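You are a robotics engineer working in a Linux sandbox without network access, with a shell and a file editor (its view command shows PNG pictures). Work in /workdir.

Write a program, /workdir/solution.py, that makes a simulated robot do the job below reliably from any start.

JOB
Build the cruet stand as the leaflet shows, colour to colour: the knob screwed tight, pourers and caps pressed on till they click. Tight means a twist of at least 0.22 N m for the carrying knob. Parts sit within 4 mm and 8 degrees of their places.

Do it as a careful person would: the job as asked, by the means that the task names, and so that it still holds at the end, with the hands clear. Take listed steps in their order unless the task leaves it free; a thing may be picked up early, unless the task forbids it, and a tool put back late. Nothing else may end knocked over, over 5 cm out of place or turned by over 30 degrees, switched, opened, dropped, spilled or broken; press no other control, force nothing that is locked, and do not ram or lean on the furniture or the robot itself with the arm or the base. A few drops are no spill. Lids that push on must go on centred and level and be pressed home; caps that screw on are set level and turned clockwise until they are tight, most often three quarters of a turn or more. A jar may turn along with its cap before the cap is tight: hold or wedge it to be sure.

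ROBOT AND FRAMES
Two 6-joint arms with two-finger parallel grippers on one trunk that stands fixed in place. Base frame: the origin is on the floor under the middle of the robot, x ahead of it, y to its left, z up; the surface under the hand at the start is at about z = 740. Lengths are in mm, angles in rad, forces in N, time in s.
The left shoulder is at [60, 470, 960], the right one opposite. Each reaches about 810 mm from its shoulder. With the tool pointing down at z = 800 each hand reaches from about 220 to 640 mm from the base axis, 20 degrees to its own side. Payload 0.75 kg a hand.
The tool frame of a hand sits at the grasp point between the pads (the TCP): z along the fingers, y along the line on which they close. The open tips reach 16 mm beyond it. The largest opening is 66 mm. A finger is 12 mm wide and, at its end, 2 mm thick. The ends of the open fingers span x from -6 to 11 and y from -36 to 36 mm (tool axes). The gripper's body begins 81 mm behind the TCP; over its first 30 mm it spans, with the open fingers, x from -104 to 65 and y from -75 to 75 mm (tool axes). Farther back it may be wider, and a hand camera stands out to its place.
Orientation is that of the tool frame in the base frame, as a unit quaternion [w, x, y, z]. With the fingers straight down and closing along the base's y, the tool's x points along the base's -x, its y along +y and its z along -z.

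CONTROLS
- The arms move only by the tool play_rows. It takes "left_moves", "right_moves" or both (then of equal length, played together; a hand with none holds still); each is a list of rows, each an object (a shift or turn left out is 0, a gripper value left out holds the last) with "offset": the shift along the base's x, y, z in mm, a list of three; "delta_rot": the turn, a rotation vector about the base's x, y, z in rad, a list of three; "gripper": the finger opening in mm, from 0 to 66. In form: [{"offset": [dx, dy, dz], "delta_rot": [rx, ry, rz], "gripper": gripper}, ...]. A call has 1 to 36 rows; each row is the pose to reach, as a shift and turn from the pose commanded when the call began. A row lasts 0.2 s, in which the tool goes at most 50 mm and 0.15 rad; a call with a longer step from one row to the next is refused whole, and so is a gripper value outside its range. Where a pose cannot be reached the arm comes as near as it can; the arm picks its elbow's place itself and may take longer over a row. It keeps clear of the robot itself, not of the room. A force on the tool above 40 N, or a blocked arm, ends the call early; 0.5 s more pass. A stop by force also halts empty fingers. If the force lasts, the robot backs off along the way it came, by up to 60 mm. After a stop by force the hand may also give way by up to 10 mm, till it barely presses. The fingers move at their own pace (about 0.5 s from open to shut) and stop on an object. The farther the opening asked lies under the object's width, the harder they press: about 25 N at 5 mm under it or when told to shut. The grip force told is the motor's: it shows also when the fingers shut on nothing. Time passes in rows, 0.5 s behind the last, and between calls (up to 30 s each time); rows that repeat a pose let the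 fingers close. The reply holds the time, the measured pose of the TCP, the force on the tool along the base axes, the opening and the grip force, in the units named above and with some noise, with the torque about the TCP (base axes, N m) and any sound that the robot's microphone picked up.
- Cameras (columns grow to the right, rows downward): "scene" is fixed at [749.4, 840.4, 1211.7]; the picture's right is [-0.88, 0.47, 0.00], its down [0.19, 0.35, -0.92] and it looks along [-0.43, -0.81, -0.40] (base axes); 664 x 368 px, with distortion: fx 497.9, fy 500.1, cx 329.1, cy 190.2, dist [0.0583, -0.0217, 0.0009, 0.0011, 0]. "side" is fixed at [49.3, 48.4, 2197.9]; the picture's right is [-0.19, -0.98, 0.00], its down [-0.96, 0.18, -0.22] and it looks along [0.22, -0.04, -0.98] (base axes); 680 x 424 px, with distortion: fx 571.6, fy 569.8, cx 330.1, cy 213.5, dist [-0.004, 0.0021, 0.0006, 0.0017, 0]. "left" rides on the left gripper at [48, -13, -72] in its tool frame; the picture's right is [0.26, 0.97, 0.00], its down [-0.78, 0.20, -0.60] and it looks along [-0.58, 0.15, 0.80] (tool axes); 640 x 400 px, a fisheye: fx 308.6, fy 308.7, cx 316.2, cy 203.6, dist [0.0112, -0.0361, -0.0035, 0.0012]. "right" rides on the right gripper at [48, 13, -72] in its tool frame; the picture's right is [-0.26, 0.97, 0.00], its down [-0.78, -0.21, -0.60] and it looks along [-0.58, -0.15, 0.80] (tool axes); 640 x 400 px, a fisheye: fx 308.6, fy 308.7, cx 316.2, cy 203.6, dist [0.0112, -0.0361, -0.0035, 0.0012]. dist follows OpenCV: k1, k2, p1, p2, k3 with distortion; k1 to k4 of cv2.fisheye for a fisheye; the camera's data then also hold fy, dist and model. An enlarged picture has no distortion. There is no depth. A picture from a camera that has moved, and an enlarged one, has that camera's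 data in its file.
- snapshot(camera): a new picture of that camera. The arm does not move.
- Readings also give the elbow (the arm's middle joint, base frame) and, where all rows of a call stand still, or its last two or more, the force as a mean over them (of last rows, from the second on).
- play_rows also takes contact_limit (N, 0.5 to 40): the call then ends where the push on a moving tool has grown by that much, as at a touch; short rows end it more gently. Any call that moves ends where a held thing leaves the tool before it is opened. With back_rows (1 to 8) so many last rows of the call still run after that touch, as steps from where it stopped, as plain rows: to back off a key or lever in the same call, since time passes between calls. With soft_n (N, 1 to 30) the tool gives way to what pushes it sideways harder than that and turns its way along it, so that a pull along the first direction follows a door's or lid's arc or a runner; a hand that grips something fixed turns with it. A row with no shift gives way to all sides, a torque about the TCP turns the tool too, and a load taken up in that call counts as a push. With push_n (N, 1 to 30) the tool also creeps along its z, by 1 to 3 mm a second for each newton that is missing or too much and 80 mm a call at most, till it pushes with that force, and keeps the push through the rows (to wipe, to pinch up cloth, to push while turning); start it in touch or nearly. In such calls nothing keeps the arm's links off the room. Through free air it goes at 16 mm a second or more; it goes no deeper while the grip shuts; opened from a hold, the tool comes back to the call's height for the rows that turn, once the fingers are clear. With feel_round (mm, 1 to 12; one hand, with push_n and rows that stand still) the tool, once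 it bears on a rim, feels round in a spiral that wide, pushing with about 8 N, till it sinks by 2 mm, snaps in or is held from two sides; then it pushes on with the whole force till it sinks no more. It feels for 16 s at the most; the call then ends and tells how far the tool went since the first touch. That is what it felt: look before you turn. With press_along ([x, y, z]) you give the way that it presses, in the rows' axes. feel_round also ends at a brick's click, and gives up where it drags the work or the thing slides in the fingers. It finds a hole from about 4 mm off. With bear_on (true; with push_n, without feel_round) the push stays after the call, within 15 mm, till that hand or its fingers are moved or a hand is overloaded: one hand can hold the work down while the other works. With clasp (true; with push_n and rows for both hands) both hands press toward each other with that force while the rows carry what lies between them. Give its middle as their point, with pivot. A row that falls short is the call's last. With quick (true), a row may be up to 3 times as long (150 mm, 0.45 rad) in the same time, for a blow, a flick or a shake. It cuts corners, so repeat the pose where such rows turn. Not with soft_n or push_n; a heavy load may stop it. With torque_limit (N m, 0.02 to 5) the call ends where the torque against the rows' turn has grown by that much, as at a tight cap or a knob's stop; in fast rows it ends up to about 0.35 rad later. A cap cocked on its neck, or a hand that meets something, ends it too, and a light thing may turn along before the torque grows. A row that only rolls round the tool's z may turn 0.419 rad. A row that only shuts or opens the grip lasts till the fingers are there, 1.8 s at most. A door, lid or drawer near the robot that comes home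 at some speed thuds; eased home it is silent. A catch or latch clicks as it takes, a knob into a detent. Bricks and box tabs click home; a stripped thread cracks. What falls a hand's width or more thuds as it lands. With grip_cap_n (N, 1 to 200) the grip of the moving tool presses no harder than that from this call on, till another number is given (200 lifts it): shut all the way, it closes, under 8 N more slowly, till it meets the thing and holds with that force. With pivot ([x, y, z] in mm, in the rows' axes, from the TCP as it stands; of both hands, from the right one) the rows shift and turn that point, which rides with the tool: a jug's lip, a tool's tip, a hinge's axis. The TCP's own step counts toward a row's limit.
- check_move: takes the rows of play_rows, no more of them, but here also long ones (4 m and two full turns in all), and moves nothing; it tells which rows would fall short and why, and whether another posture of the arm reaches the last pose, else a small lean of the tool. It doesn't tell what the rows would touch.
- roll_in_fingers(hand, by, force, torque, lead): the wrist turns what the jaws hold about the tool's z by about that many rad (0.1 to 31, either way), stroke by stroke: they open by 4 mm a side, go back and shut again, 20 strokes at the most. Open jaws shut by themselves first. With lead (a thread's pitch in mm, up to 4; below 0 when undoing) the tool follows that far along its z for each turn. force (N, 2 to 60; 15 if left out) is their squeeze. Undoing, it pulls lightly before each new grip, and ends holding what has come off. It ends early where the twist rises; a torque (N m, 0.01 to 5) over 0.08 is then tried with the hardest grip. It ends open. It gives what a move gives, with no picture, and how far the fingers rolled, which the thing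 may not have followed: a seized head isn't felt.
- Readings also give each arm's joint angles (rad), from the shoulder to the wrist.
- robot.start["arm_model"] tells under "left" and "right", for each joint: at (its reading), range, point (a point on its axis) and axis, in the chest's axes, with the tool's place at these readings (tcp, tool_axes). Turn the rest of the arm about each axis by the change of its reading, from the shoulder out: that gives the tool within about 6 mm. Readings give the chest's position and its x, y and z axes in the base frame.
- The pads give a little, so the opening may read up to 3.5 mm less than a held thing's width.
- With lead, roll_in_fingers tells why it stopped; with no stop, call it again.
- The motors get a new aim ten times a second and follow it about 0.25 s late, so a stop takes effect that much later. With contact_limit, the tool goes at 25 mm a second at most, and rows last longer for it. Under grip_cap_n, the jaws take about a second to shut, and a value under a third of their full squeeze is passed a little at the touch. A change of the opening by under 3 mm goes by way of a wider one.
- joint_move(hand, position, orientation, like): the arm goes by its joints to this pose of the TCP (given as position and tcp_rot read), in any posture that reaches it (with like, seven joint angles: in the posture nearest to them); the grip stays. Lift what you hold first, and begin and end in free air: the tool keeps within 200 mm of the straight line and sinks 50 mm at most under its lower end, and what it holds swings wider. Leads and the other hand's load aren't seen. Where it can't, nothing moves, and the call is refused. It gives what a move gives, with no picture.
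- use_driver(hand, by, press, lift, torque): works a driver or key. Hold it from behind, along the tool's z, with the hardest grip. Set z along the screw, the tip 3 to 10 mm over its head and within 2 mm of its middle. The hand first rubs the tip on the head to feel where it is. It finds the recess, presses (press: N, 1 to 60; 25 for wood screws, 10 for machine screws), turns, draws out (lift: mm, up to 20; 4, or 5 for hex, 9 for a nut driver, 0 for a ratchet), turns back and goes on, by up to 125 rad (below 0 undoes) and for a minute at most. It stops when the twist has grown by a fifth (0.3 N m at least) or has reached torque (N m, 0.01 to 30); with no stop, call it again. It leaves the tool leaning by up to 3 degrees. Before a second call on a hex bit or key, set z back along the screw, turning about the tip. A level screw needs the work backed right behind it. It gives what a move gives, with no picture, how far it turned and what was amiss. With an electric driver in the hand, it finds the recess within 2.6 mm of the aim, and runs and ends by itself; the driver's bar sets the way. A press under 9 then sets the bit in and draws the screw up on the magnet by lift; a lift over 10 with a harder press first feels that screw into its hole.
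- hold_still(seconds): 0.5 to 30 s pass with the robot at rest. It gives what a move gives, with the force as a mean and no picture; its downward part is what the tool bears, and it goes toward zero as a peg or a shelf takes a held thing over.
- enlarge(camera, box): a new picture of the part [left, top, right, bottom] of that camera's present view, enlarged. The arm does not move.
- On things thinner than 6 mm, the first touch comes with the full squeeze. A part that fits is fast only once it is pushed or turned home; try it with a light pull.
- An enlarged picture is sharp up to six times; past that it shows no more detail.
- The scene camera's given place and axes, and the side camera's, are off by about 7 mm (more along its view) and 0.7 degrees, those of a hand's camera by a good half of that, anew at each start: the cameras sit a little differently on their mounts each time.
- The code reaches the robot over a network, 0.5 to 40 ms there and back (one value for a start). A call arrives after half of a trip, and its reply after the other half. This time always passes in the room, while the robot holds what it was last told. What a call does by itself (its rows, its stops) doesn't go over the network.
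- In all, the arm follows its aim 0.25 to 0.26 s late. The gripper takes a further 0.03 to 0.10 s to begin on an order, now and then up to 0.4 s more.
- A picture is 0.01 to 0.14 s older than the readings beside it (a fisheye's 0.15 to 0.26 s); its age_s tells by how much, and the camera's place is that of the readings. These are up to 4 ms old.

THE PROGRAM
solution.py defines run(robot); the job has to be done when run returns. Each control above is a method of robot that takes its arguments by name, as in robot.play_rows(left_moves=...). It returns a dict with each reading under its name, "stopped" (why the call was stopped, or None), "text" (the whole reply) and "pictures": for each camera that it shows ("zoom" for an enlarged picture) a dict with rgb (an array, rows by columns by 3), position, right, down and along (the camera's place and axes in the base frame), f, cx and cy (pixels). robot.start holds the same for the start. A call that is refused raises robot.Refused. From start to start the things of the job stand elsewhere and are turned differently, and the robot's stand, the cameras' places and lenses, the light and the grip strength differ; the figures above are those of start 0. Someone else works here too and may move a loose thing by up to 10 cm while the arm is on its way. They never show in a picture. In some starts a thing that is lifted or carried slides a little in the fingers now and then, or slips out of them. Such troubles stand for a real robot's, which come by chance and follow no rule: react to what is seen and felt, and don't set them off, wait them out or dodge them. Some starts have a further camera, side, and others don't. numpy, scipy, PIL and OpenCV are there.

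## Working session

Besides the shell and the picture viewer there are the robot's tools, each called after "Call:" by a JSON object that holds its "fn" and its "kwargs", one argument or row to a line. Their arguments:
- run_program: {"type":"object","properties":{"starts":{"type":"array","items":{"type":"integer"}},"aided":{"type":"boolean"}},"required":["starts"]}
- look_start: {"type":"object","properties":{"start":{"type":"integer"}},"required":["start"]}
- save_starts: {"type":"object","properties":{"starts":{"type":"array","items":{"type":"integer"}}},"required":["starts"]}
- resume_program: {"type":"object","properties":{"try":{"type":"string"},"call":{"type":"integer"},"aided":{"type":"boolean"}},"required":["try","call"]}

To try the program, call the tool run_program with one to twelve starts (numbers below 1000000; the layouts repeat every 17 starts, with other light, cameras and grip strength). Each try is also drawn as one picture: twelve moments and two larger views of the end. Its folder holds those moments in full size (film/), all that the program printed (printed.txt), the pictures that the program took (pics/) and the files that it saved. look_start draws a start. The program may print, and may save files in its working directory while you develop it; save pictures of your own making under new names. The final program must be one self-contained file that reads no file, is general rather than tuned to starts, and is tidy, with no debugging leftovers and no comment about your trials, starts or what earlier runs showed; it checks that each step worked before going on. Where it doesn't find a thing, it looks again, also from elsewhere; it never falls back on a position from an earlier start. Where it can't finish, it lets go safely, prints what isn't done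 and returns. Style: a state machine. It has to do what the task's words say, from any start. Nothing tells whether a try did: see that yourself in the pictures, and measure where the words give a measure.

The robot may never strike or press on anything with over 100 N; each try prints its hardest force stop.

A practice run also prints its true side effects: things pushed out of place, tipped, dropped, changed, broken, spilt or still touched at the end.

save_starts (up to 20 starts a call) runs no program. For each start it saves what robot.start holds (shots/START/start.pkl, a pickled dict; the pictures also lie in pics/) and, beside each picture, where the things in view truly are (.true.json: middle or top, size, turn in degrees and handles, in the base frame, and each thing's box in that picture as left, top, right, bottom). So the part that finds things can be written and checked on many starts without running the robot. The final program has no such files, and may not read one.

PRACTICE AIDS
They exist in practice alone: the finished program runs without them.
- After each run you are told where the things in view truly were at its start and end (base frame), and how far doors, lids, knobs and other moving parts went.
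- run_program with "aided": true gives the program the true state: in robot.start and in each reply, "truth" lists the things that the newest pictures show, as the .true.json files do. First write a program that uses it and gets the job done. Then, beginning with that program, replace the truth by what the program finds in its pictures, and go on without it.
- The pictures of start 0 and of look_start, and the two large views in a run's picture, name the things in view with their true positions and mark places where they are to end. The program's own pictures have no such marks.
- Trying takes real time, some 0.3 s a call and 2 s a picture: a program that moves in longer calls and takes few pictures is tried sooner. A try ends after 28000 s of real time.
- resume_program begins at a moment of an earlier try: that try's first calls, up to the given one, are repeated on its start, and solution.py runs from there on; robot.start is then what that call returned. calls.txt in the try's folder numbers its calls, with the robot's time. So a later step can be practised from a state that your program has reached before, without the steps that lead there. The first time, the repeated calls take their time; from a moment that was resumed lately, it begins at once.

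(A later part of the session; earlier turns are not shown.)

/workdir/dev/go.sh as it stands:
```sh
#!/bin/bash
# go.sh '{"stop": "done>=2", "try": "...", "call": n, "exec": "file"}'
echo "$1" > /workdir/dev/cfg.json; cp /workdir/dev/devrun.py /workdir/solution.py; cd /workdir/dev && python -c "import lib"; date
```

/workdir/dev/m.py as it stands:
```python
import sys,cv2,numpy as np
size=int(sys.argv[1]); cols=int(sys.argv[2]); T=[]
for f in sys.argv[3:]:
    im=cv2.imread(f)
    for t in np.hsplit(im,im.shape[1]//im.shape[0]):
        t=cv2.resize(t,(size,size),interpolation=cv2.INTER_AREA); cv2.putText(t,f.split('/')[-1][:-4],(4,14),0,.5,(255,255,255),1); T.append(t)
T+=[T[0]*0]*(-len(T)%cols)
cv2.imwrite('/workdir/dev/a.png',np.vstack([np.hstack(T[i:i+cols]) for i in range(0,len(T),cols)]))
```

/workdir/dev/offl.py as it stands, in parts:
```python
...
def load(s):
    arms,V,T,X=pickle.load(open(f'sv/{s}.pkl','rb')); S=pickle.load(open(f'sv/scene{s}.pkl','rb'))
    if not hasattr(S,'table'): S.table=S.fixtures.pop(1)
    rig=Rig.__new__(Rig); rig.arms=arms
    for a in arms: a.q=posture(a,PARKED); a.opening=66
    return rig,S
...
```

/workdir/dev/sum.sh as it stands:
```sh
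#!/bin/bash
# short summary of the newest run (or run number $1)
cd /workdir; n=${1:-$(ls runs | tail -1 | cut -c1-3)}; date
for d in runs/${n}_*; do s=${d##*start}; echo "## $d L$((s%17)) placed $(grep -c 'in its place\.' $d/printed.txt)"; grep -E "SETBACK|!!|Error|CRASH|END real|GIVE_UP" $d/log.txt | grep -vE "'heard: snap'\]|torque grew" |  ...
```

```bash
cd /workdir; ls runs/026_start269/pics | grep png | sort -n | tail -44 | head -7 | tr '\n' ' '; F=$(ls runs/026_start269/pics | grep png | sort -n | tail -44 | head -6 | sed 's#^#runs/026_start269/pics/#'); python dev/m.py 330 3 $F; sed -n 835,872p runs/026_start269/calls.txt | tr '\n' ';'; du -sh runs/024_start256/* | sort -h | tail -4
```

```text
893_zoom.png 896_zoom.png 905_zoom.png 910_zoom.png 913_zoom.png 916_zoom.png 919_zoom.png 835 1221.5 s play_rows;836 1222.5 s hold_still;837 1222.6 s enlarge;838 1229.2 s play_rows;839 1230.3 s hold_still;840 1230.3 s enlarge;841 1231.7 s play_rows;842 1232.7 s play_rows;843 1233.6 s play_rows;844 1234.8 s play_rows;845 1235.7 s play_rows;846 1236.9 s play_rows;847 1238.9 s play_rows;848 1239.9 s hold_still;849 1240.0 s enlarge;850 1243.6 s play_rows;851 1245.6 s play_rows;852 1247.5 s play_rows;853 1248.6 s hold_still;854 1248.6 s enlarge;855 1250.8 s play_rows;856 1251.9 s hold_still;857 1251.9 s enlarge;858 1254.1 s play_rows;859 1255.2 s hold_still;860 1255.2 s enlarge;861 1257.8 s play_rows;862 1258.8 s hold_still;863 1258.9 s enlarge;864 1261.1 s play_rows;865 1262.1 s hold_still;866 1262.1 s enlarge;867 1264.5 s play_rows;868 1265.6 s hold_still;869 1265.6 s enlarge;870 1269.0 s play_rows;871 1270.1 s hold_still;872 1270.1 s enlarge;35M	runs/024_start256/survey88.pkl
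108M	runs/024_start256/pics
285M	runs/024_start256/ck
413M	runs/024_start256/look
```

View /workdir/dev/a.png

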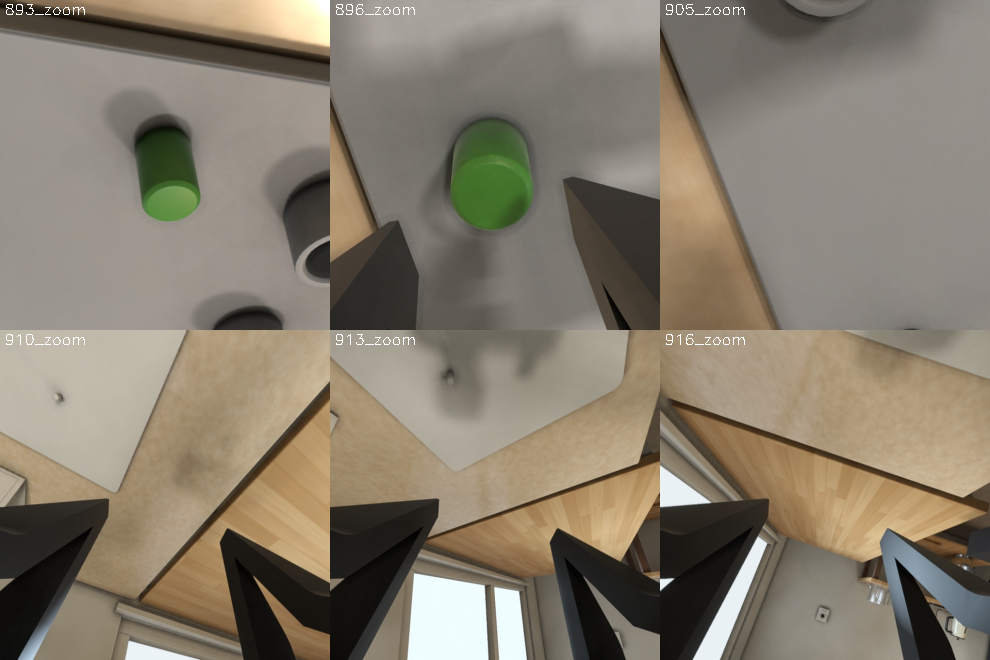

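```bash
cd /workdir; F=$(ls runs/026_start269/pics | grep png | sort -n | tail -13 | head -2 | sed 's#^#runs/026_start269/pics/#'); python dev/m.py 300 2 $F; for f in runs/026_start269/pics/896_zoom.png $F; do python -c "
import json,sys; j=json.load(open('${f%.png}.json')); print(j['position'],j['along'])"; done; rm -rf runs/01[5-9]_*/ck runs/02[015]_*/ck runs/01[5-9]_*/look/*.pkl runs/02[015]_*/look/*.pkl; du -sh runs
```

```text
[428.8, -428.6, 869.7] [0.5479, -0.1346, -0.8257]
[437.2, -315.1, 907.7] [0.5426, -0.6965, -0.4697]
[497.2, -423.5, 869.4] [0.5569, -0.0807, -0.8267]
16G	runs
```

View /workdir/dev/a.png

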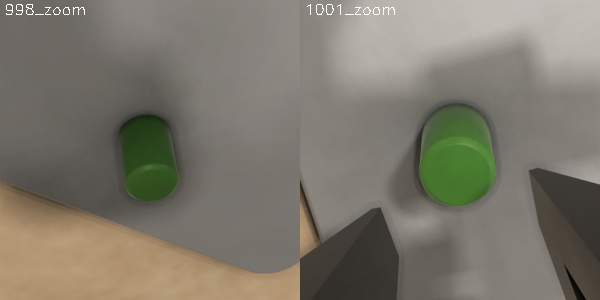

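```bash
cd /workdir; dev/go.sh '{}'
```

```text
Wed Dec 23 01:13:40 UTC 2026
```

Call:
{"fn": "run_program", "kwargs": {
  "starts": [272,273,274,275,276,277,278,279,280,281,282,283]
}}

```text
start 272: the program ran to its end; ended at 1457 s after 988 calls; force stops 0; side effects: none; picture: runs/027_start272/film.png
truly, at the start (base frame, mm): cruet stand middle [436.0, 30.0, 823.0], turned -90.0 degrees; olive oil cruet middle [567.0, 406.0, 810.0], turned -167.0 degrees; sesame oil cruet middle [290.0, 372.0, 810.0], turned 30.0 degrees; wine vinegar cruet middle [486.0, 454.0, 802.0], turned -69.0 degrees; cider vinegar cruet middle [555.0, 245.0, 810.0], turned -159.0 degrees; beech column middle [466.0, 295.0, 799.0], turned -90.0 degrees; neck guard middle [491.0, -218.0, 756.0], turned -93.0 degrees; beech collar middle [275.0, 226.0, 754.0], turned -108.0 degrees; brass washer middle [321.0, 295.0, 757.0], turned -90.0 degrees; carrying knob middle [250.0, 97.0, 774.0], turned -106.0 degrees; green pourer middle [309.0, 53.0, 768.0], turned 175.0 degrees; yellow pourer middle [319.0, -250.0, 761.0], turned 116.0 degrees; red pourer middle [303.0, -369.0, 776.0], turned 47.0 degrees; blue pourer middle [302.0, -63.0, 768.0], turned -39.0 degrees; green dust cap middle [415.0, -359.0, 757.0], turned 57.0 degrees; yellow dust cap middle [246.0, -235.0, 749.0], turned 146.0 degrees
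truly, at the end (base frame, mm): cruet stand middle [436.0, 30.0, 823.0], turned -90.0 degrees; olive oil cruet middle [436.0, 90.0, 820.0], turned 155.0 degrees; sesame oil cruet middle [376.0, 30.0, 820.0], turned -142.0 degrees; wine vinegar cruet middle [436.0, -30.0, 820.0], turned 24.0 degrees; cider vinegar cruet middle [496.0, 29.0, 820.0], turned -155.0 degrees; beech column middle [436.0, 29.0, 809.0], turned -81.0 degrees; neck guard middle [436.0, 29.0, 869.0], turned 0.0 degrees; beech collar middle [436.0, 30.0, 883.0], turned -13.0 degrees; brass washer middle [436.0, 29.0, 890.0], turned 32.0 degrees; carrying knob middle [436.0, 30.0, 925.0], turned -23.0 degrees; green pourer middle [436.0, 90.0, 895.0], turned 113.0 degrees; yellow pourer middle [376.0, 30.0, 895.0], turned -92.0 degrees; red pourer middle [436.0, -30.0, 895.0], turned -71.0 degrees; blue pourer middle [496.0, 29.0, 895.0], turned -76.0 degrees; green dust cap middle [436.0, 90.0, 920.0], turned -177.0 degrees; yellow dust cap middle [376.0, 30.0, 920.0], turned 3.0 degrees
Setback: the red cap is not to be seen
The red cruet is in its place.
The blue cruet is in its place.
The yellow cruet is in its place.
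The green cruet is in its place.
The column is in its place.
The guard is in its place.
The collar is in its place.
The washer is in its place.
The knob has taken a twist of 0.38 N m.
The knob is in its place.
The green pourer is in its place.
The blue pourer is in its place.
The yellow pourer is in its place.
The red pourer is in its place.
The green cap is in its place.
The blue cap is in its place.
The yellow cap is in its place.
The red cap is in its place.

start 273: the program ran to its end; ended at 1525 s after 970 calls; force stops 0; side effects: none; picture: runs/027_start273/film.png
truly, at the start (base frame, mm): cruet stand middle [513.0, 20.0, 823.0], turned -8.0 degrees; olive oil cruet middle [496.0, 464.0, 802.0], turned 67.0 degrees; sesame oil cruet middle [295.0, 231.0, 802.0], turned 53.0 degrees; wine vinegar cruet middle [609.0, 407.0, 810.0], turned -128.0 degrees; cider vinegar cruet middle [489.0, 229.0, 810.0], turned 24.0 degrees; beech column middle [516.0, 295.0, 799.0], turned -90.0 degrees; neck guard middle [534.0, -200.0, 756.0], turned -90.0 degrees; beech collar middle [333.0, 90.0, 746.0], turned 33.0 degrees; brass washer middle [371.0, 295.0, 757.0], turned -90.0 degrees; carrying knob middle [381.0, 415.0, 782.0], turned 50.0 degrees; green pourer middle [486.0, -380.0, 768.0], turned -69.0 degrees; yellow pourer middle [302.0, -78.0, 768.0], turned -150.0 degrees; red pourer middle [301.0, -382.0, 768.0], turned -130.0 degrees; blue pourer middle [290.0, -273.0, 768.0], turned 45.0 degrees; green dust cap middle [403.0, -122.0, 757.0], turned -39.0 degrees; yellow dust cap middle [369.0, -389.0, 749.0], turned 107.0 degrees
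truly, at the end (base frame, mm): cruet stand middle [513.0, 20.0, 823.0], turned -8.0 degrees; olive oil cruet middle [454.0, 28.0, 821.0], turned -59.0 degrees; sesame oil cruet middle [505.0, -39.0, 820.0], turned -37.0 degrees; wine vinegar cruet middle [573.0, 11.0, 820.0], turned 71.0 degrees; cider vinegar cruet middle [522.0, 79.0, 820.0], turned -22.0 degrees; beech column middle [513.0, 20.0, 809.0], turned -154.0 degrees; neck guard middle [513.0, 20.0, 869.0], turned -9.0 degrees; beech collar middle [513.0, 20.0, 883.0], turned 155.0 degrees; brass washer middle [514.0, 20.0, 890.0], turned 80.0 degrees; carrying knob middle [513.0, 20.0, 925.0], turned -144.0 degrees; green pourer middle [454.0, 28.0, 895.0], turned -102.0 degrees; yellow pourer middle [505.0, -39.0, 895.0], turned 114.0 degrees; red pourer middle [573.0, 11.0, 895.0], turned 25.0 degrees; blue pourer middle [522.0, 79.0, 895.0], turned 179.0 degrees; green dust cap middle [454.0, 28.0, 920.0], turned 94.0 degrees; yellow dust cap middle [505.0, -39.0, 920.0], turned 14.0 degrees
The red cruet is in its place.
The yellow cruet is in its place.
The blue cruet is in its place.
The green cruet is in its place.
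The column is in its place.
The guard is in its place.
The collar is in its place.
The washer is in its place.
The knob has taken a twist of 0.34 N m.
The knob is in its place.
The blue pourer is in its place.
The red pourer is in its place.
The green pourer is in its place.
The yellow pourer is in its place.
The blue cap is in its place.
The red cap is in its place.
The green cap is in its place.
The yellow cap is in its place.

start 274: the program ran to its end; ended at 1493 s after 1016 calls; force stops 0; side effects: none; picture: runs/027_start274/film.png
truly, at the start (base frame, mm): cruet stand middle [447.0, -52.0, 823.0], turned 88.0 degrees; olive oil cruet middle [367.0, 405.0, 764.0], turned 5.0 degrees; sesame oil cruet middle [490.0, 101.0, 810.0], turned 89.0 degrees; wine vinegar cruet middle [700.0, 312.0, 764.0], turned -90.0 degrees; cider vinegar cruet middle [547.0, 251.0, 810.0], turned 82.0 degrees; beech column middle [516.0, 195.0, 799.0], turned -90.0 degrees; neck guard middle [505.0, -326.0, 756.0], turned -2.0 degrees; beech collar middle [600.0, 158.0, 754.0], turned 97.0 degrees; brass washer middle [371.0, 195.0, 757.0], turned -90.0 degrees; carrying knob middle [596.0, -13.0, 774.0], turned 148.0 degrees; green pourer middle [365.0, -377.0, 776.0], turned 175.0 degrees; yellow pourer middle [295.0, -140.0, 768.0], turned -138.0 degrees; red pourer middle [283.0, -303.0, 768.0], turned 32.0 degrees; blue pourer middle [405.0, -500.0, 768.0], turned 164.0 degrees; green dust cap middle [317.0, -495.0, 749.0], turned 85.0 degrees; yellow dust cap middle [555.0, -490.0, 749.0], turned -3.0 degrees
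truly, at the end (base frame, mm): cruet stand middle [446.0, -52.0, 823.0], turned 87.0 degrees; olive oil cruet middle [443.0, -113.0, 820.0], turned -160.0 degrees; sesame oil cruet middle [507.0, -56.0, 820.0], turned -19.0 degrees; wine vinegar cruet middle [450.0, 8.0, 820.0], turned 144.0 degrees; cider vinegar cruet middle [387.0, -49.0, 820.0], turned 94.0 degrees; beech column middle [446.0, -52.0, 809.0], turned -92.0 degrees; neck guard middle [446.0, -52.0, 869.0], turned -3.0 degrees; beech collar middle [447.0, -52.0, 883.0], turned 118.0 degrees; brass washer middle [447.0, -52.0, 890.0], turned 2.0 degrees; carrying knob middle [446.0, -52.0, 925.0], turned 136.0 degrees; green pourer middle [443.0, -113.0, 895.0], turned 125.0 degrees; yellow pourer middle [507.0, -56.0, 895.0], turned 173.0 degrees; red pourer middle [450.0, 8.0, 895.0], turned 128.0 degrees; blue pourer middle [387.0, -49.0, 895.0], turned 106.0 degrees; green dust cap middle [443.0, -113.0, 920.0], turned 137.0 degrees; yellow dust cap middle [507.0, -56.0, 920.0], turned 14.0 degrees
The green cruet is in its place.
The yellow cruet is in its place.
The blue cruet is in its place.
The red cruet is in its place.
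The column is in its place.
Setback: the guard is not to be seen
The guard is in its place.
The collar is in its place.
The washer is in its place.
The knob has taken a twist of 0.32 N m.
The knob is in its place.
The red pourer is in its place.
The yellow pourer is in its place.
The blue pourer is in its place.
The green pourer is in its place.
The red cap is in its place.
The yellow cap is in its place.
The blue cap is in its place.
The green cap is in its place.

start 275: the program ran to its end; ended at 1394 s after 935 calls; force stops 0; side effects: none; picture: runs/027_start275/film.png
truly, at the start (base frame, mm): cruet stand middle [459.0, -5.0, 823.0], turned -87.0 degrees; olive oil cruet middle [243.0, 352.0, 802.0], turned -87.0 degrees; sesame oil cruet middle [383.0, 229.0, 810.0], turned -114.0 degrees; wine vinegar cruet middle [539.0, 414.0, 802.0], turned -16.0 degrees; cider vinegar cruet middle [339.0, 345.0, 810.0], turned -159.0 degrees; beech column middle [466.0, 245.0, 799.0], turned -90.0 degrees; neck guard middle [484.0, -250.0, 756.0], turned -90.0 degrees; beech collar middle [507.0, 352.0, 754.0], turned 89.0 degrees; brass washer middle [321.0, 245.0, 757.0], turned -90.0 degrees; carrying knob middle [529.0, 275.0, 782.0], turned -98.0 degrees; green pourer middle [436.0, -406.0, 776.0], turned -26.0 degrees; yellow pourer middle [300.0, -183.0, 776.0], turned -62.0 degrees; red pourer middle [304.0, -484.0, 768.0], turned -6.0 degrees; blue pourer middle [303.0, -455.0, 761.0], turned 8.0 degrees; green dust cap middle [278.0, -333.0, 757.0], turned 57.0 degrees; yellow dust cap middle [451.0, -352.0, 757.0], turned -134.0 degrees
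truly, at the end (base frame, mm): cruet stand middle [459.0, -5.0, 823.0], turned -88.0 degrees; olive oil cruet middle [457.0, 54.0, 820.0], turned 1.0 degrees; sesame oil cruet middle [399.0, -8.0, 820.0], turned -38.0 degrees; wine vinegar cruet middle [461.0, -66.0, 820.0], turned 60.0 degrees; cider vinegar cruet middle [520.0, -3.0, 821.0], turned -98.0 degrees; beech column middle [459.0, -5.0, 809.0], turned -74.0 degrees; neck guard middle [459.0, -6.0, 869.0], turned 1.0 degrees; beech collar middle [459.0, -6.0, 883.0], turned 174.0 degrees; brass washer middle [459.0, -6.0, 890.0], turned 109.0 degrees; carrying knob middle [459.0, -5.0, 925.0], turned -80.0 degrees; green pourer middle [457.0, 54.0, 895.0], turned -139.0 degrees; yellow pourer middle [399.0, -8.0, 895.0], turned -165.0 degrees; red pourer middle [461.0, -66.0, 895.0], turned -53.0 degrees; blue pourer middle [520.0, -3.0, 895.0], turned -175.0 degrees; green dust cap middle [457.0, 54.0, 920.0], turned 174.0 degrees; yellow dust cap middle [399.0, -8.0, 920.0], turned 103.0 degrees
The red cruet is in its place.
The blue cruet is in its place.
The yellow cruet is in its place.
The green cruet is in its place.
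The column is in its place.
The guard is in its place.
The collar is in its place.
The washer is in its place.
The knob has taken a twist of 0.41 N m.
The knob is in its place.
The green pourer is in its place.
The blue pourer is in its place.
The yellow pourer is in its place.
The red pourer is in its place.
The green cap is in its place.
The blue cap is in its place.
The yellow cap is in its place.
The red cap is in its place.

start 276: the program ran to its end; ended at 1340 s after 898 calls; force stops 0; side effects: none; picture: runs/027_start276/film.png
truly, at the start (base frame, mm): cruet stand middle [478.0, -23.0, 823.0], turned -92.0 degrees; olive oil cruet middle [440.0, 462.0, 764.0], turned 0.0 degrees; sesame oil cruet middle [437.0, 131.0, 810.0], turned -33.0 degrees; wine vinegar cruet middle [534.0, 197.0, 810.0], turned 66.0 degrees; cider vinegar cruet middle [516.0, 471.0, 764.0], turned -177.0 degrees; beech column middle [466.0, 245.0, 799.0], turned -90.0 degrees; neck guard middle [484.0, -250.0, 756.0], turned -90.0 degrees; beech collar middle [354.0, 384.0, 751.0], turned -38.0 degrees; brass washer middle [321.0, 245.0, 757.0], turned -90.0 degrees; carrying knob middle [248.0, 324.0, 774.0], turned -167.0 degrees; green pourer middle [278.0, -355.0, 776.0], turned -51.0 degrees; yellow pourer middle [276.0, 43.0, 768.0], turned 151.0 degrees; red pourer middle [453.0, -360.0, 776.0], turned 110.0 degrees; blue pourer middle [350.0, -304.0, 777.0], turned 135.0 degrees; green dust cap middle [258.0, -210.0, 747.0], turned -90.0 degrees; yellow dust cap middle [478.0, -445.0, 749.0], turned 34.0 degrees
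truly, at the end (base frame, mm): cruet stand middle [477.0, -24.0, 823.0], turned -92.0 degrees; olive oil cruet middle [479.0, 36.0, 820.0], turned -164.0 degrees; sesame oil cruet middle [417.0, -20.0, 820.0], turned -53.0 degrees; wine vinegar cruet middle [473.0, -84.0, 820.0], turned 156.0 degrees; cider vinegar cruet middle [537.0, -27.0, 820.0], turned 80.0 degrees; beech column middle [477.0, -24.0, 809.0], turned -73.0 degrees; neck guard middle [477.0, -24.0, 869.0], turned -3.0 degrees; beech collar middle [477.0, -24.0, 883.0], turned -140.0 degrees; brass washer middle [477.0, -24.0, 890.0], turned 69.0 degrees; carrying knob middle [477.0, -24.0, 925.0], turned -70.0 degrees; green pourer middle [479.0, 36.0, 895.0], turned 50.0 degrees; yellow pourer middle [417.0, -20.0, 895.0], turned -116.0 degrees; red pourer middle [473.0, -84.0, 895.0], turned -120.0 degrees; blue pourer middle [537.0, -27.0, 895.0], turned 75.0 degrees; green dust cap middle [479.0, 36.0, 920.0], turned 127.0 degrees; yellow dust cap middle [417.0, -20.0, 920.0], turned -120.0 degrees
The red cruet is in its place.
The blue cruet is in its place.
The yellow cruet is in its place.
The green cruet is in its place.
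The column is in its place.
The guard is in its place.
The collar is in its place.
The washer is in its place.
The knob has taken a twist of 0.39 N m.
The knob is in its place.
The green pourer is in its place.
The blue pourer is in its place.
The yellow pourer is in its place.
The red pourer is in its place.
The green cap is in its place.
The blue cap is in its place.
The yellow cap is in its place.
The red cap is in its place.

start 277: the program ran to its end; ended at 2317 s after 1742 calls; force stops 0; side effects: none; picture: runs/027_start277/film.png
truly, at the start (base frame, mm): cruet stand middle [497.0, 0.0, 823.0], turned -93.0 degrees; olive oil cruet middle [386.0, 318.0, 810.0], turned 57.0 degrees; sesame oil cruet middle [592.0, 366.0, 810.0], turned 126.0 degrees; wine vinegar cruet middle [422.0, 413.0, 802.0], turned -112.0 degrees; cider vinegar cruet middle [603.0, 238.0, 810.0], turned -126.0 degrees; beech column middle [516.0, 245.0, 799.0], turned -90.0 degrees; neck guard middle [526.0, -212.0, 756.0], turned 174.0 degrees; beech collar middle [361.0, 201.0, 754.0], turned 91.0 degrees; brass washer middle [371.0, 245.0, 757.0], turned -90.0 degrees; carrying knob middle [510.0, 412.0, 774.0], turned 171.0 degrees; green pourer middle [435.0, -439.0, 768.0], turned 105.0 degrees; yellow pourer middle [296.0, -111.0, 768.0], turned 150.0 degrees; red pourer middle [514.0, -411.0, 776.0], turned 168.0 degrees; blue pourer middle [384.0, -454.0, 768.0], turned -20.0 degrees; green dust cap middle [356.0, -358.0, 757.0], turned 143.0 degrees; yellow dust cap middle [529.0, -506.0, 749.0], turned 96.0 degrees
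truly, at the end (base frame, mm): cruet stand middle [496.0, -1.0, 823.0], turned -94.0 degrees; olive oil cruet middle [500.0, 60.0, 820.0], turned 141.0 degrees; sesame oil cruet middle [436.0, 4.0, 820.0], turned 84.0 degrees; wine vinegar cruet middle [493.0, -60.0, 820.0], turned -20.0 degrees; cider vinegar cruet middle [556.0, -4.0, 820.0], turned 95.0 degrees; beech column middle [497.0, 0.0, 809.0], turned 6.0 degrees; neck guard middle [497.0, -1.0, 869.0], turned -94.0 degrees; beech collar middle [497.0, -1.0, 883.0], turned 172.0 degrees; brass washer middle [497.0, -1.0, 890.0], turned 8.0 degrees; carrying knob middle [496.0, -1.0, 925.0], turned -168.0 degrees; green pourer middle [500.0, 60.0, 895.0], turned -19.0 degrees; yellow pourer middle [436.0, 4.0, 895.0], turned 179.0 degrees; red pourer middle [493.0, -60.0, 895.0], turned -59.0 degrees; blue pourer middle [556.0, -4.0, 895.0], turned -89.0 degrees; green dust cap middle [500.0, 60.0, 920.0], turned -117.0 degrees; yellow dust cap middle [436.0, 4.0, 920.0], turned 74.0 degrees
The blue cruet is in its place.
The red cruet is in its place.
The green cruet is in its place.
The yellow cruet is in its place.
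The column is in its place.
The guard is in its place.
The collar is in its place.
The washer is in its place.
The knob has taken a twist of 0.31 N m.
The knob is in its place.
The green pourer is in its place.
The blue pourer is in its place.
The yellow pourer is in its place.
The red pourer is in its place.
Setback: the green cap is not to be seen
Setback: the fingers missed the green cap
Setback: the ends of the blue cap cannot be told apart from here
Setback: the ends of the blue cap cannot be told apart from here
The yellow cap is in its place.
Setback: the fingers missed the green cap
Setback: the fingers missed the green cap
Setback: the ends of the blue cap cannot be told apart from here
Setback: the blue cap does not go in
Setback: the blue cap does not go in
Setback: the blue cap does not go in
Setback: the fingers missed the green cap
Setback: the fingers missed the green cap
The blue cap is in its place.
Setback: the fingers missed the green cap
Setback: the fingers missed the green cap
Setback: the red cap is not to be seen
The red cap is in its place.
Setback: the fingers missed the green cap
Setback: the fingers missed the green cap
Setback: the fingers missed the green cap
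The green cap is in its place.

start 278: the program ran to its end; ended at 1364 s after 913 calls; force stops 0; side effects: none; picture: runs/027_start278/film.png
truly, at the start (base frame, mm): cruet stand middle [486.0, 30.0, 823.0], turned -90.0 degrees; olive oil cruet middle [330.0, 458.0, 802.0], turned -27.0 degrees; sesame oil cruet middle [576.0, 363.0, 810.0], turned -116.0 degrees; wine vinegar cruet middle [424.0, 363.0, 810.0], turned -9.0 degrees; cider vinegar cruet middle [513.0, 198.0, 810.0], turned -89.0 degrees; beech column middle [516.0, 295.0, 799.0], turned -90.0 degrees; neck guard middle [534.0, -200.0, 756.0], turned -90.0 degrees; beech collar middle [434.0, 290.0, 754.0], turned 26.0 degrees; brass washer middle [371.0, 295.0, 757.0], turned -90.0 degrees; carrying knob middle [304.0, 169.0, 774.0], turned -32.0 degrees; green pourer middle [297.0, -218.0, 768.0], turned -150.0 degrees; yellow pourer middle [366.0, -58.0, 757.0], turned 16.0 degrees; red pourer middle [394.0, -361.0, 776.0], turned -59.0 degrees; blue pourer middle [355.0, -2.0, 768.0], turned -88.0 degrees; green dust cap middle [310.0, 67.0, 749.0], turned -109.0 degrees; yellow dust cap middle [504.0, -336.0, 757.0], turned 56.0 degrees
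truly, at the end (base frame, mm): cruet stand middle [485.0, 30.0, 823.0], turned -91.0 degrees; olive oil cruet middle [487.0, 90.0, 820.0], turned 31.0 degrees; sesame oil cruet middle [425.0, 32.0, 820.0], turned -158.0 degrees; wine vinegar cruet middle [484.0, -30.0, 820.0], turned 100.0 degrees; cider vinegar cruet middle [546.0, 29.0, 820.0], turned 150.0 degrees; beech column middle [486.0, 30.0, 809.0], turned -93.0 degrees; neck guard middle [486.0, 30.0, 869.0], turned -1.0 degrees; beech collar middle [486.0, 30.0, 883.0], turned -109.0 degrees; brass washer middle [486.0, 30.0, 890.0], turned 48.0 degrees; carrying knob middle [485.0, 30.0, 925.0], turned 32.0 degrees; green pourer middle [487.0, 90.0, 895.0], turned 120.0 degrees; yellow pourer middle [425.0, 31.0, 895.0], turned -28.0 degrees; red pourer middle [484.0, -30.0, 895.0], turned 89.0 degrees; blue pourer middle [546.0, 29.0, 895.0], turned -177.0 degrees; green dust cap middle [487.0, 90.0, 920.0], turned 69.0 degrees; yellow dust cap middle [425.0, 31.0, 920.0], turned 154.0 degrees
The red cruet is in its place.
The blue cruet is in its place.
The yellow cruet is in its place.
The green cruet is in its place.
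The column is in its place.
The guard is in its place.
The collar is in its place.
The washer is in its place.
The knob has taken a twist of 0.63 N m.
The knob is in its place.
The green pourer is in its place.
The blue pourer is in its place.
The yellow pourer is in its place.
The red pourer is in its place.
The green cap is in its place.
The blue cap is in its place.
The yellow cap is in its place.
The red cap is in its place.

start 279: the program ran to its end; ended at 1375 s after 929 calls; force stops 0; side effects: none; picture: runs/027_start279/film.png
truly, at the start (base frame, mm): cruet stand middle [455.0, -18.0, 823.0], turned -85.0 degrees; olive oil cruet middle [391.0, 453.0, 764.0], turned 176.0 degrees; sesame oil cruet middle [313.0, 453.0, 764.0], turned 1.0 degrees; wine vinegar cruet middle [544.0, 293.0, 810.0], turned 104.0 degrees; cider vinegar cruet middle [578.0, 398.0, 802.0], turned -125.0 degrees; beech column middle [466.0, 245.0, 799.0], turned -90.0 degrees; neck guard middle [486.0, -239.0, 756.0], turned 77.0 degrees; beech collar middle [254.0, 134.0, 746.0], turned 119.0 degrees; brass washer middle [321.0, 245.0, 757.0], turned -90.0 degrees; carrying knob middle [381.0, 212.0, 782.0], turned -83.0 degrees; green pourer middle [264.0, -75.0, 768.0], turned -13.0 degrees; yellow pourer middle [416.0, -485.0, 753.0], turned -178.0 degrees; red pourer middle [327.0, -436.0, 768.0], turned -153.0 degrees; blue pourer middle [287.0, 53.0, 768.0], turned -57.0 degrees; green dust cap middle [269.0, -430.0, 747.0], turned 172.0 degrees; yellow dust cap middle [236.0, -147.0, 749.0], turned -80.0 degrees
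truly, at the end (base frame, mm): cruet stand middle [455.0, -18.0, 823.0], turned -85.0 degrees; olive oil cruet middle [449.0, 42.0, 820.0], turned -95.0 degrees; sesame oil cruet middle [395.0, -24.0, 820.0], turned -110.0 degrees; wine vinegar cruet middle [459.0, -77.0, 820.0], turned 130.0 degrees; cider vinegar cruet middle [515.0, -12.0, 820.0], turned -134.0 degrees; beech column middle [455.0, -18.0, 809.0], turned -67.0 degrees; neck guard middle [455.0, -18.0, 869.0], turned -175.0 degrees; beech collar middle [455.0, -18.0, 883.0], turned -122.0 degrees; brass washer middle [455.0, -18.0, 890.0], turned 145.0 degrees; carrying knob middle [455.0, -18.0, 925.0], turned -38.0 degrees; green pourer middle [449.0, 42.0, 895.0], turned 62.0 degrees; yellow pourer middle [395.0, -24.0, 895.0], turned -152.0 degrees; red pourer middle [459.0, -77.0, 895.0], turned -9.0 degrees; blue pourer middle [515.0, -12.0, 895.0], turned -1.0 degrees; green dust cap middle [449.0, 42.0, 920.0], turned -96.0 degrees; yellow dust cap middle [395.0, -24.0, 920.0], turned 132.0 degrees
The red cruet is in its place.
The blue cruet is in its place.
The yellow cruet is in its place.
The green cruet is in its place.
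The column is in its place.
The guard is in its place.
The collar is in its place.
The washer is in its place.
Setback: the knob is not tight yet
The knob has taken a twist of 0.58 N m.
The knob is in its place.
The blue pourer is in its place.
The green pourer is in its place.
The red pourer is in its place.
The yellow pourer is in its place.
The blue cap is in its place.
The green cap is in its place.
The red cap is in its place.
The yellow cap is in its place.

start 280: the program ran to its end; ended at 1463 s after 1004 calls; force stops 0; side effects: none; picture: runs/027_start280/film.png
truly, at the start (base frame, mm): cruet stand middle [470.0, -15.0, 823.0], turned -91.0 degrees; olive oil cruet middle [291.0, 163.0, 802.0], turned 123.0 degrees; sesame oil cruet middle [470.0, 413.0, 802.0], turned -87.0 degrees; wine vinegar cruet middle [726.0, 249.0, 802.0], turned 89.0 degrees; cider vinegar cruet middle [602.0, 137.0, 810.0], turned -118.0 degrees; beech column middle [516.0, 245.0, 799.0], turned -90.0 degrees; neck guard middle [534.0, -250.0, 756.0], turned -90.0 degrees; beech collar middle [354.0, 407.0, 746.0], turned 112.0 degrees; brass washer middle [371.0, 245.0, 757.0], turned -90.0 degrees; carrying knob middle [608.0, -31.0, 774.0], turned 179.0 degrees; green pourer middle [286.0, -32.0, 768.0], turned -147.0 degrees; yellow pourer middle [478.0, -424.0, 768.0], turned -138.0 degrees; red pourer middle [302.0, -123.0, 768.0], turned -178.0 degrees; blue pourer middle [281.0, -426.0, 768.0], turned 131.0 degrees; green dust cap middle [390.0, -137.0, 747.0], turned -6.0 degrees; yellow dust cap middle [421.0, -441.0, 749.0], turned 87.0 degrees
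truly, at the end (base frame, mm): cruet stand middle [470.0, -15.0, 823.0], turned -91.0 degrees; olive oil cruet middle [471.0, 46.0, 820.0], turned 40.0 degrees; sesame oil cruet middle [409.0, -14.0, 820.0], turned 133.0 degrees; wine vinegar cruet middle [468.0, -74.0, 820.0], turned 68.0 degrees; cider vinegar cruet middle [530.0, -17.0, 820.0], turned 137.0 degrees; beech column middle [470.0, -15.0, 809.0], turned 132.0 degrees; neck guard middle [470.0, -15.0, 869.0], turned -2.0 degrees; beech collar middle [470.0, -15.0, 883.0], turned 156.0 degrees; brass washer middle [470.0, -15.0, 890.0], turned 63.0 degrees; carrying knob middle [470.0, -15.0, 925.0], turned 85.0 degrees; green pourer middle [471.0, 46.0, 895.0], turned -111.0 degrees; yellow pourer middle [409.0, -14.0, 895.0], turned -178.0 degrees; red pourer middle [468.0, -74.0, 895.0], turned -111.0 degrees; blue pourer middle [530.0, -17.0, 895.0], turned -7.0 degrees; green dust cap middle [471.0, 46.0, 920.0], turned 66.0 degrees; yellow dust cap middle [409.0, -14.0, 920.0], turned -58.0 degrees
The red cruet is in its place.
The blue cruet is in its place.
The yellow cruet is in its place.
The green cruet is in its place.
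The column is in its place.
The guard is in its place.
The collar is in its place.
The washer is in its place.
The knob has taken a twist of 0.49 N m.
The knob is in its place.
The green pourer is in its place.
The blue pourer is in its place.
The yellow pourer is in its place.
The red pourer is in its place.
Setback: the green cap is not to be seen
The green cap is in its place.
The blue cap is in its place.
The yellow cap is in its place.
The red cap is in its place.

start 281: the program ran to its end; ended at 1519 s after 1055 calls; force stops 0; side effects: none; picture: runs/027_start281/film.png
truly, at the start (base frame, mm): cruet stand middle [498.0, 40.0, 823.0], turned -87.0 degrees; olive oil cruet middle [352.0, 124.0, 802.0], turned -179.0 degrees; sesame oil cruet middle [690.0, 334.0, 802.0], turned 90.0 degrees; wine vinegar cruet middle [589.0, 315.0, 810.0], turned -91.0 degrees; cider vinegar cruet middle [500.0, 222.0, 810.0], turned -180.0 degrees; beech column middle [516.0, 295.0, 799.0], turned -90.0 degrees; neck guard middle [534.0, -216.0, 756.0], turned -88.0 degrees; beech collar middle [292.0, 110.0, 746.0], turned -159.0 degrees; brass washer middle [371.0, 295.0, 757.0], turned -90.0 degrees; carrying knob middle [468.0, 391.0, 782.0], turned 56.0 degrees; green pourer middle [373.0, -399.0, 768.0], turned 148.0 degrees; yellow pourer middle [327.0, -129.0, 776.0], turned -27.0 degrees; red pourer middle [284.0, -340.0, 768.0], turned 91.0 degrees; blue pourer middle [342.0, 57.0, 768.0], turned 174.0 degrees; green dust cap middle [313.0, 3.0, 749.0], turned -94.0 degrees; yellow dust cap middle [388.0, -261.0, 757.0], turned 22.0 degrees
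truly, at the end (base frame, mm): cruet stand middle [498.0, 40.0, 823.0], turned -87.0 degrees; olive oil cruet middle [494.0, 100.0, 820.0], turned -167.0 degrees; sesame oil cruet middle [438.0, 36.0, 820.0], turned 68.0 degrees; wine vinegar cruet middle [500.0, -20.0, 820.0], turned -31.0 degrees; cider vinegar cruet middle [558.0, 43.0, 820.0], turned 51.0 degrees; beech column middle [498.0, 40.0, 809.0], turned 136.0 degrees; neck guard middle [498.0, 40.0, 869.0], turned 3.0 degrees; beech collar middle [498.0, 40.0, 883.0], turned -10.0 degrees; brass washer middle [498.0, 40.0, 890.0], turned 50.0 degrees; carrying knob middle [498.0, 40.0, 925.0], turned -86.0 degrees; green pourer middle [494.0, 100.0, 895.0], turned -179.0 degrees; yellow pourer middle [438.0, 36.0, 895.0], turned -114.0 degrees; red pourer middle [500.0, -20.0, 895.0], turned -41.0 degrees; blue pourer middle [558.0, 43.0, 895.0], turned 69.0 degrees; green dust cap middle [494.0, 100.0, 920.0], turned -19.0 degrees; yellow dust cap middle [438.0, 36.0, 920.0], turned -43.0 degrees
The red cruet is in its place.
The blue cruet is in its place.
The yellow cruet is in its place.
The green cruet is in its place.
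The column is in its place.
Setback: the guard is not to be seen
The guard is in its place.
The collar is in its place.
The washer is in its place.
Setback: the knob is not tight yet
The knob has taken a twist of 0.58 N m.
The knob is in its place.
The green pourer is in its place.
The blue pourer is in its place.
The yellow pourer is in its place.
The red pourer is in its place.
The green cap is in its place.
The blue cap is in its place.
The yellow cap is in its place.
The red cap is in its place.

start 282: the program ran to its end; ended at 1457 s after 1047 calls; force stops 0; side effects: none; picture: runs/027_start282/film.png
truly, at the start (base frame, mm): cruet stand middle [519.0, -15.0, 823.0], turned 1.0 degrees; olive oil cruet middle [438.0, 411.0, 802.0], turned 174.0 degrees; sesame oil cruet middle [337.0, -17.0, 802.0], turned -41.0 degrees; wine vinegar cruet middle [754.0, 352.0, 764.0], turned 92.0 degrees; cider vinegar cruet middle [580.0, 317.0, 810.0], turned -135.0 degrees; beech column middle [566.0, 245.0, 799.0], turned -90.0 degrees; neck guard middle [593.0, -252.0, 756.0], turned -89.0 degrees; beech collar middle [382.0, 161.0, 754.0], turned 150.0 degrees; brass washer middle [421.0, 245.0, 757.0], turned -90.0 degrees; carrying knob middle [341.0, 227.0, 774.0], turned -96.0 degrees; green pourer middle [667.0, -85.0, 768.0], turned -16.0 degrees; yellow pourer middle [459.0, -346.0, 776.0], turned 110.0 degrees; red pourer middle [330.0, -424.0, 768.0], turned -98.0 degrees; blue pourer middle [541.0, -401.0, 776.0], turned 2.0 degrees; green dust cap middle [636.0, -137.0, 749.0], turned 91.0 degrees; yellow dust cap middle [591.0, -382.0, 757.0], turned 118.0 degrees
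truly, at the end (base frame, mm): cruet stand middle [519.0, -15.0, 823.0], turned 0.0 degrees; olive oil cruet middle [459.0, -16.0, 820.0], turned -118.0 degrees; sesame oil cruet middle [519.0, -75.0, 820.0], turned -58.0 degrees; wine vinegar cruet middle [579.0, -15.0, 820.0], turned 14.0 degrees; cider vinegar cruet middle [518.0, 45.0, 820.0], turned -148.0 degrees; beech column middle [518.0, -15.0, 809.0], turned -27.0 degrees; neck guard middle [519.0, -15.0, 869.0], turned 0.0 degrees; beech collar middle [519.0, -15.0, 883.0], turned 91.0 degrees; brass washer middle [519.0, -15.0, 890.0], turned 30.0 degrees; carrying knob middle [519.0, -15.0, 925.0], turned -23.0 degrees; green pourer middle [459.0, -16.0, 895.0], turned 31.0 degrees; yellow pourer middle [519.0, -75.0, 895.0], turned -107.0 degrees; red pourer middle [579.0, -15.0, 895.0], turned -175.0 degrees; blue pourer middle [518.0, 45.0, 895.0], turned -74.0 degrees; green dust cap middle [459.0, -16.0, 920.0], turned 107.0 degrees; yellow dust cap middle [519.0, -75.0, 920.0], turned -177.0 degrees
The yellow cruet is in its place.
The red cruet is in its place.
The green cruet is in its place.
Setback: stopped in row 10 (left hand): the held thing left the tool; the commanded pose is now the measured one
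The blue cruet is in its place.
The column is in its place.
The guard is in its place.
The collar is in its place.
The washer is in its place.
The knob has taken a twist of 0.63 N m.
The knob is in its place.
The red pourer is in its place.
The blue pourer is in its place.
The yellow pourer is in its place.
The green pourer is in its place.
The red cap is in its place.
The blue cap is in its place.
The yellow cap is in its place.
The green cap is in its place.

start 283: the program ran to its end; ended at 1424 s after 945 calls; force stops 0; side effects: none; picture: runs/027_start283/film.png
truly, at the start (base frame, mm): cruet stand middle [445.0, -12.0, 823.0], turned -85.0 degrees; olive oil cruet middle [275.0, 320.0, 810.0], turned 61.0 degrees; sesame oil cruet middle [415.0, 469.0, 764.0], turned 1.0 degrees; wine vinegar cruet middle [228.0, 150.0, 802.0], turned 3.0 degrees; cider vinegar cruet middle [636.0, 269.0, 802.0], turned 144.0 degrees; beech column middle [466.0, 245.0, 799.0], turned -90.0 degrees; neck guard middle [484.0, -250.0, 756.0], turned -90.0 degrees; beech collar middle [353.0, 294.0, 754.0], turned -173.0 degrees; brass washer middle [321.0, 245.0, 757.0], turned -90.0 degrees; carrying knob middle [299.0, 90.0, 774.0], turned -3.0 degrees; green pourer middle [248.0, -218.0, 768.0], turned 91.0 degrees; yellow pourer middle [346.0, -255.0, 777.0], turned 36.0 degrees; red pourer middle [432.0, -424.0, 768.0], turned -46.0 degrees; blue pourer middle [248.0, -168.0, 768.0], turned 90.0 degrees; green dust cap middle [278.0, -322.0, 757.0], turned 62.0 degrees; yellow dust cap middle [383.0, -141.0, 749.0], turned 24.0 degrees
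truly, at the end (base frame, mm): cruet stand middle [492.0, -36.0, 823.0], turned -86.0 degrees; olive oil cruet middle [487.0, 25.0, 820.0], turned 159.0 degrees; sesame oil cruet middle [432.0, -40.0, 820.0], turned -174.0 degrees; wine vinegar cruet middle [495.0, -96.0, 820.0], turned 144.0 degrees; cider vinegar cruet middle [552.0, -32.0, 820.0], turned 131.0 degrees; beech column middle [491.0, -36.0, 809.0], turned -69.0 degrees; neck guard middle [491.0, -36.0, 869.0], turned 4.0 degrees; beech collar middle [492.0, -36.0, 883.0], turned -116.0 degrees; brass washer middle [492.0, -36.0, 890.0], turned 59.0 degrees; carrying knob middle [492.0, -36.0, 925.0], turned -104.0 degrees; green pourer middle [487.0, 25.0, 895.0], turned -95.0 degrees; yellow pourer middle [432.0, -40.0, 895.0], turned -97.0 degrees; red pourer middle [495.0, -96.0, 895.0], turned -104.0 degrees; blue pourer middle [552.0, -32.0, 895.0], turned -13.0 degrees; green dust cap middle [487.0, 25.0, 920.0], turned -139.0 degrees; yellow dust cap middle [432.0, -40.0, 920.0], turned 125.0 degrees
Setback: the stand is not to be seen
The red cruet is in its place.
The blue cruet is in its place.
The yellow cruet is in its place.
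The green cruet is in its place.
The column is in its place.
The guard is in its place.
The collar is in its place.
The washer is in its place.
The knob has taken a twist of 0.58 N m.
The knob is in its place.
The blue pourer is in its place.
The green pourer is in its place.
The red pourer is in its place.
The yellow pourer is in its place.
The blue cap is in its place.
The green cap is in its place.
The red cap is in its place.
The yellow cap is in its place.
```

```bash
cd /workdir; dev/sum.sh 027 130 | grep -v "END real"; grep "twists" runs/027_*/log.txt | cut -c15-
```

```text
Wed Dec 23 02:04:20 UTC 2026
## runs/027_start272 L0 placed 17
  94  127.7 SETBACK the red cap is not to be seen
## runs/027_start273 L1 placed 17
## runs/027_start274 L2 placed 17
 324  428.1 SETBACK the guard is not to be seen
## runs/027_start275 L3 placed 17
## runs/027_start276 L4 placed 17
## runs/027_start277 L5 placed 17
 755 1107.6 SETBACK the green cap is not to be seen
 854 1233.9 SETBACK the fingers missed the green cap
 859 1240.8 SETBACK the ends of the blue cap cannot be told apart from here
 981 1398.1 SETBACK the ends of the blue cap cannot be told apart from here
1034 1475.1 SETBACK the fingers missed the green cap
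1047 1493.6 SETBACK the fingers missed the green cap
1052 1499.5 SETBACK the ends of the blue cap cannot be told apart from here
1209 1679.1 SETBACK the blue cap does not go in
1268 1727.5 SETBACK the blue cap does not go in
1326 1776.3 SETBACK the blue cap does not go in
1349 1818.2 SETBACK the fingers missed the green cap
1361 1835.5 SETBACK the fingers missed the green cap
1419 1913.6 SETBACK the fingers missed the green cap
1432 1933.3 SETBACK the fingers missed the green cap
## runs/027_start278 L6 placed 17
## runs/027_start279 L7 placed 17
 536  789.5 SETBACK the knob is not tight yet
## runs/027_start280 L8 placed 17
 739 1130.0 SETBACK the green cap is not to be seen
## runs/027_start281 L9 placed 17
 300  381.8 SETBACK the guard is not to be seen
 625  885.3 SETBACK the knob is not tight yet
## runs/027_start282 L10 placed 17
 257  315.6 !! play_rows ['heard: thud', 'stopped in row 10 (left hand): the held thing left the tool; the commanded pose is now t
 259  317.1 SETBACK stopped in row 10 (left hand): the held thing left the tool; the commanded pose is now the measured one
## runs/027_start283 L11 placed 17
 103  132.0 SETBACK the stand is not to be seen
272/log.txt: 641  993.8 twists 0.38 [0.37, 0.31] [0.74]
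273/log.txt: 604 1029.0 twists 0.34 [0.29, 0.36] [0.7]
274/log.txt: 662 1030.5 twists 0.32 [0.39, 0.36] [0.72]
274/log.txt: 666 1037.6 twists 0.32 [0.39, 0.36, 0.4] [0.72, 0.7]
274/log.txt: 670 1044.2 twists 0.32 [0.39, 0.36, 0.4, 0.4] [0.72, 0.7, 0.69]
275/log.txt: 594  964.0 twists 0.41 [0.39, 0.41] [0.82]
276/log.txt: 554  891.8 twists 0.39 [0.4, 0.51] [0.9]
277/log.txt: 565  851.9 twists 0.28 [0.39, 0.37] [0.67]
277/log.txt: 569  858.0 twists 0.28 [0.39, 0.37, 0.33] [0.67, 0.67]
277/log.txt: 573  864.2 twists 0.31 [0.39, 0.37, 0.33, 0.42] [0.67, 0.67, 0.72]
278/log.txt: 562  899.2 twists 0.63 [0.38, 0.43] [1.06]
279/log.txt: 526  768.5 twists 0.05 [0.38, 0.38] [0.43]
279/log.txt: 530  774.3 twists 0.05 [0.38, 0.38, 0.39] [0.43, 0.39]
279/log.txt: 534  780.0 twists 0.04 [0.38, 0.38, 0.39, 0.4] [0.43, 0.39, 0.44]
279/log.txt: 586  930.2 twists 0.58 [0.38, 0.38] [0.96]
280/log.txt: 558  882.9 twists 0.24 [0.29, 0.39] [0.63]
280/log.txt: 562  889.1 twists 0.49 [0.29, 0.39, 0.29] [0.63, 0.88]
281/log.txt: 615  863.9 twists 0.03 [0.39, 0.41] [0.44]
281/log.txt: 619  869.8 twists 0.09 [0.39, 0.41, 0.36] [0.44, 0.5]
281/log.txt: 623  876.0 twists 0.09 [0.39, 0.41, 0.36, 0.41] [0.44, 0.5, 0.39]
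281/log.txt: 683 1044.8 twists 0.58 [0.37, 0.41] [0.99]
282/log.txt: 703 1053.7 twists 0.63 [0.43, 0.53] [1.16]
283/log.txt: 603  965.5 twists 0.58 [0.44, 0.43] [1.02]
```

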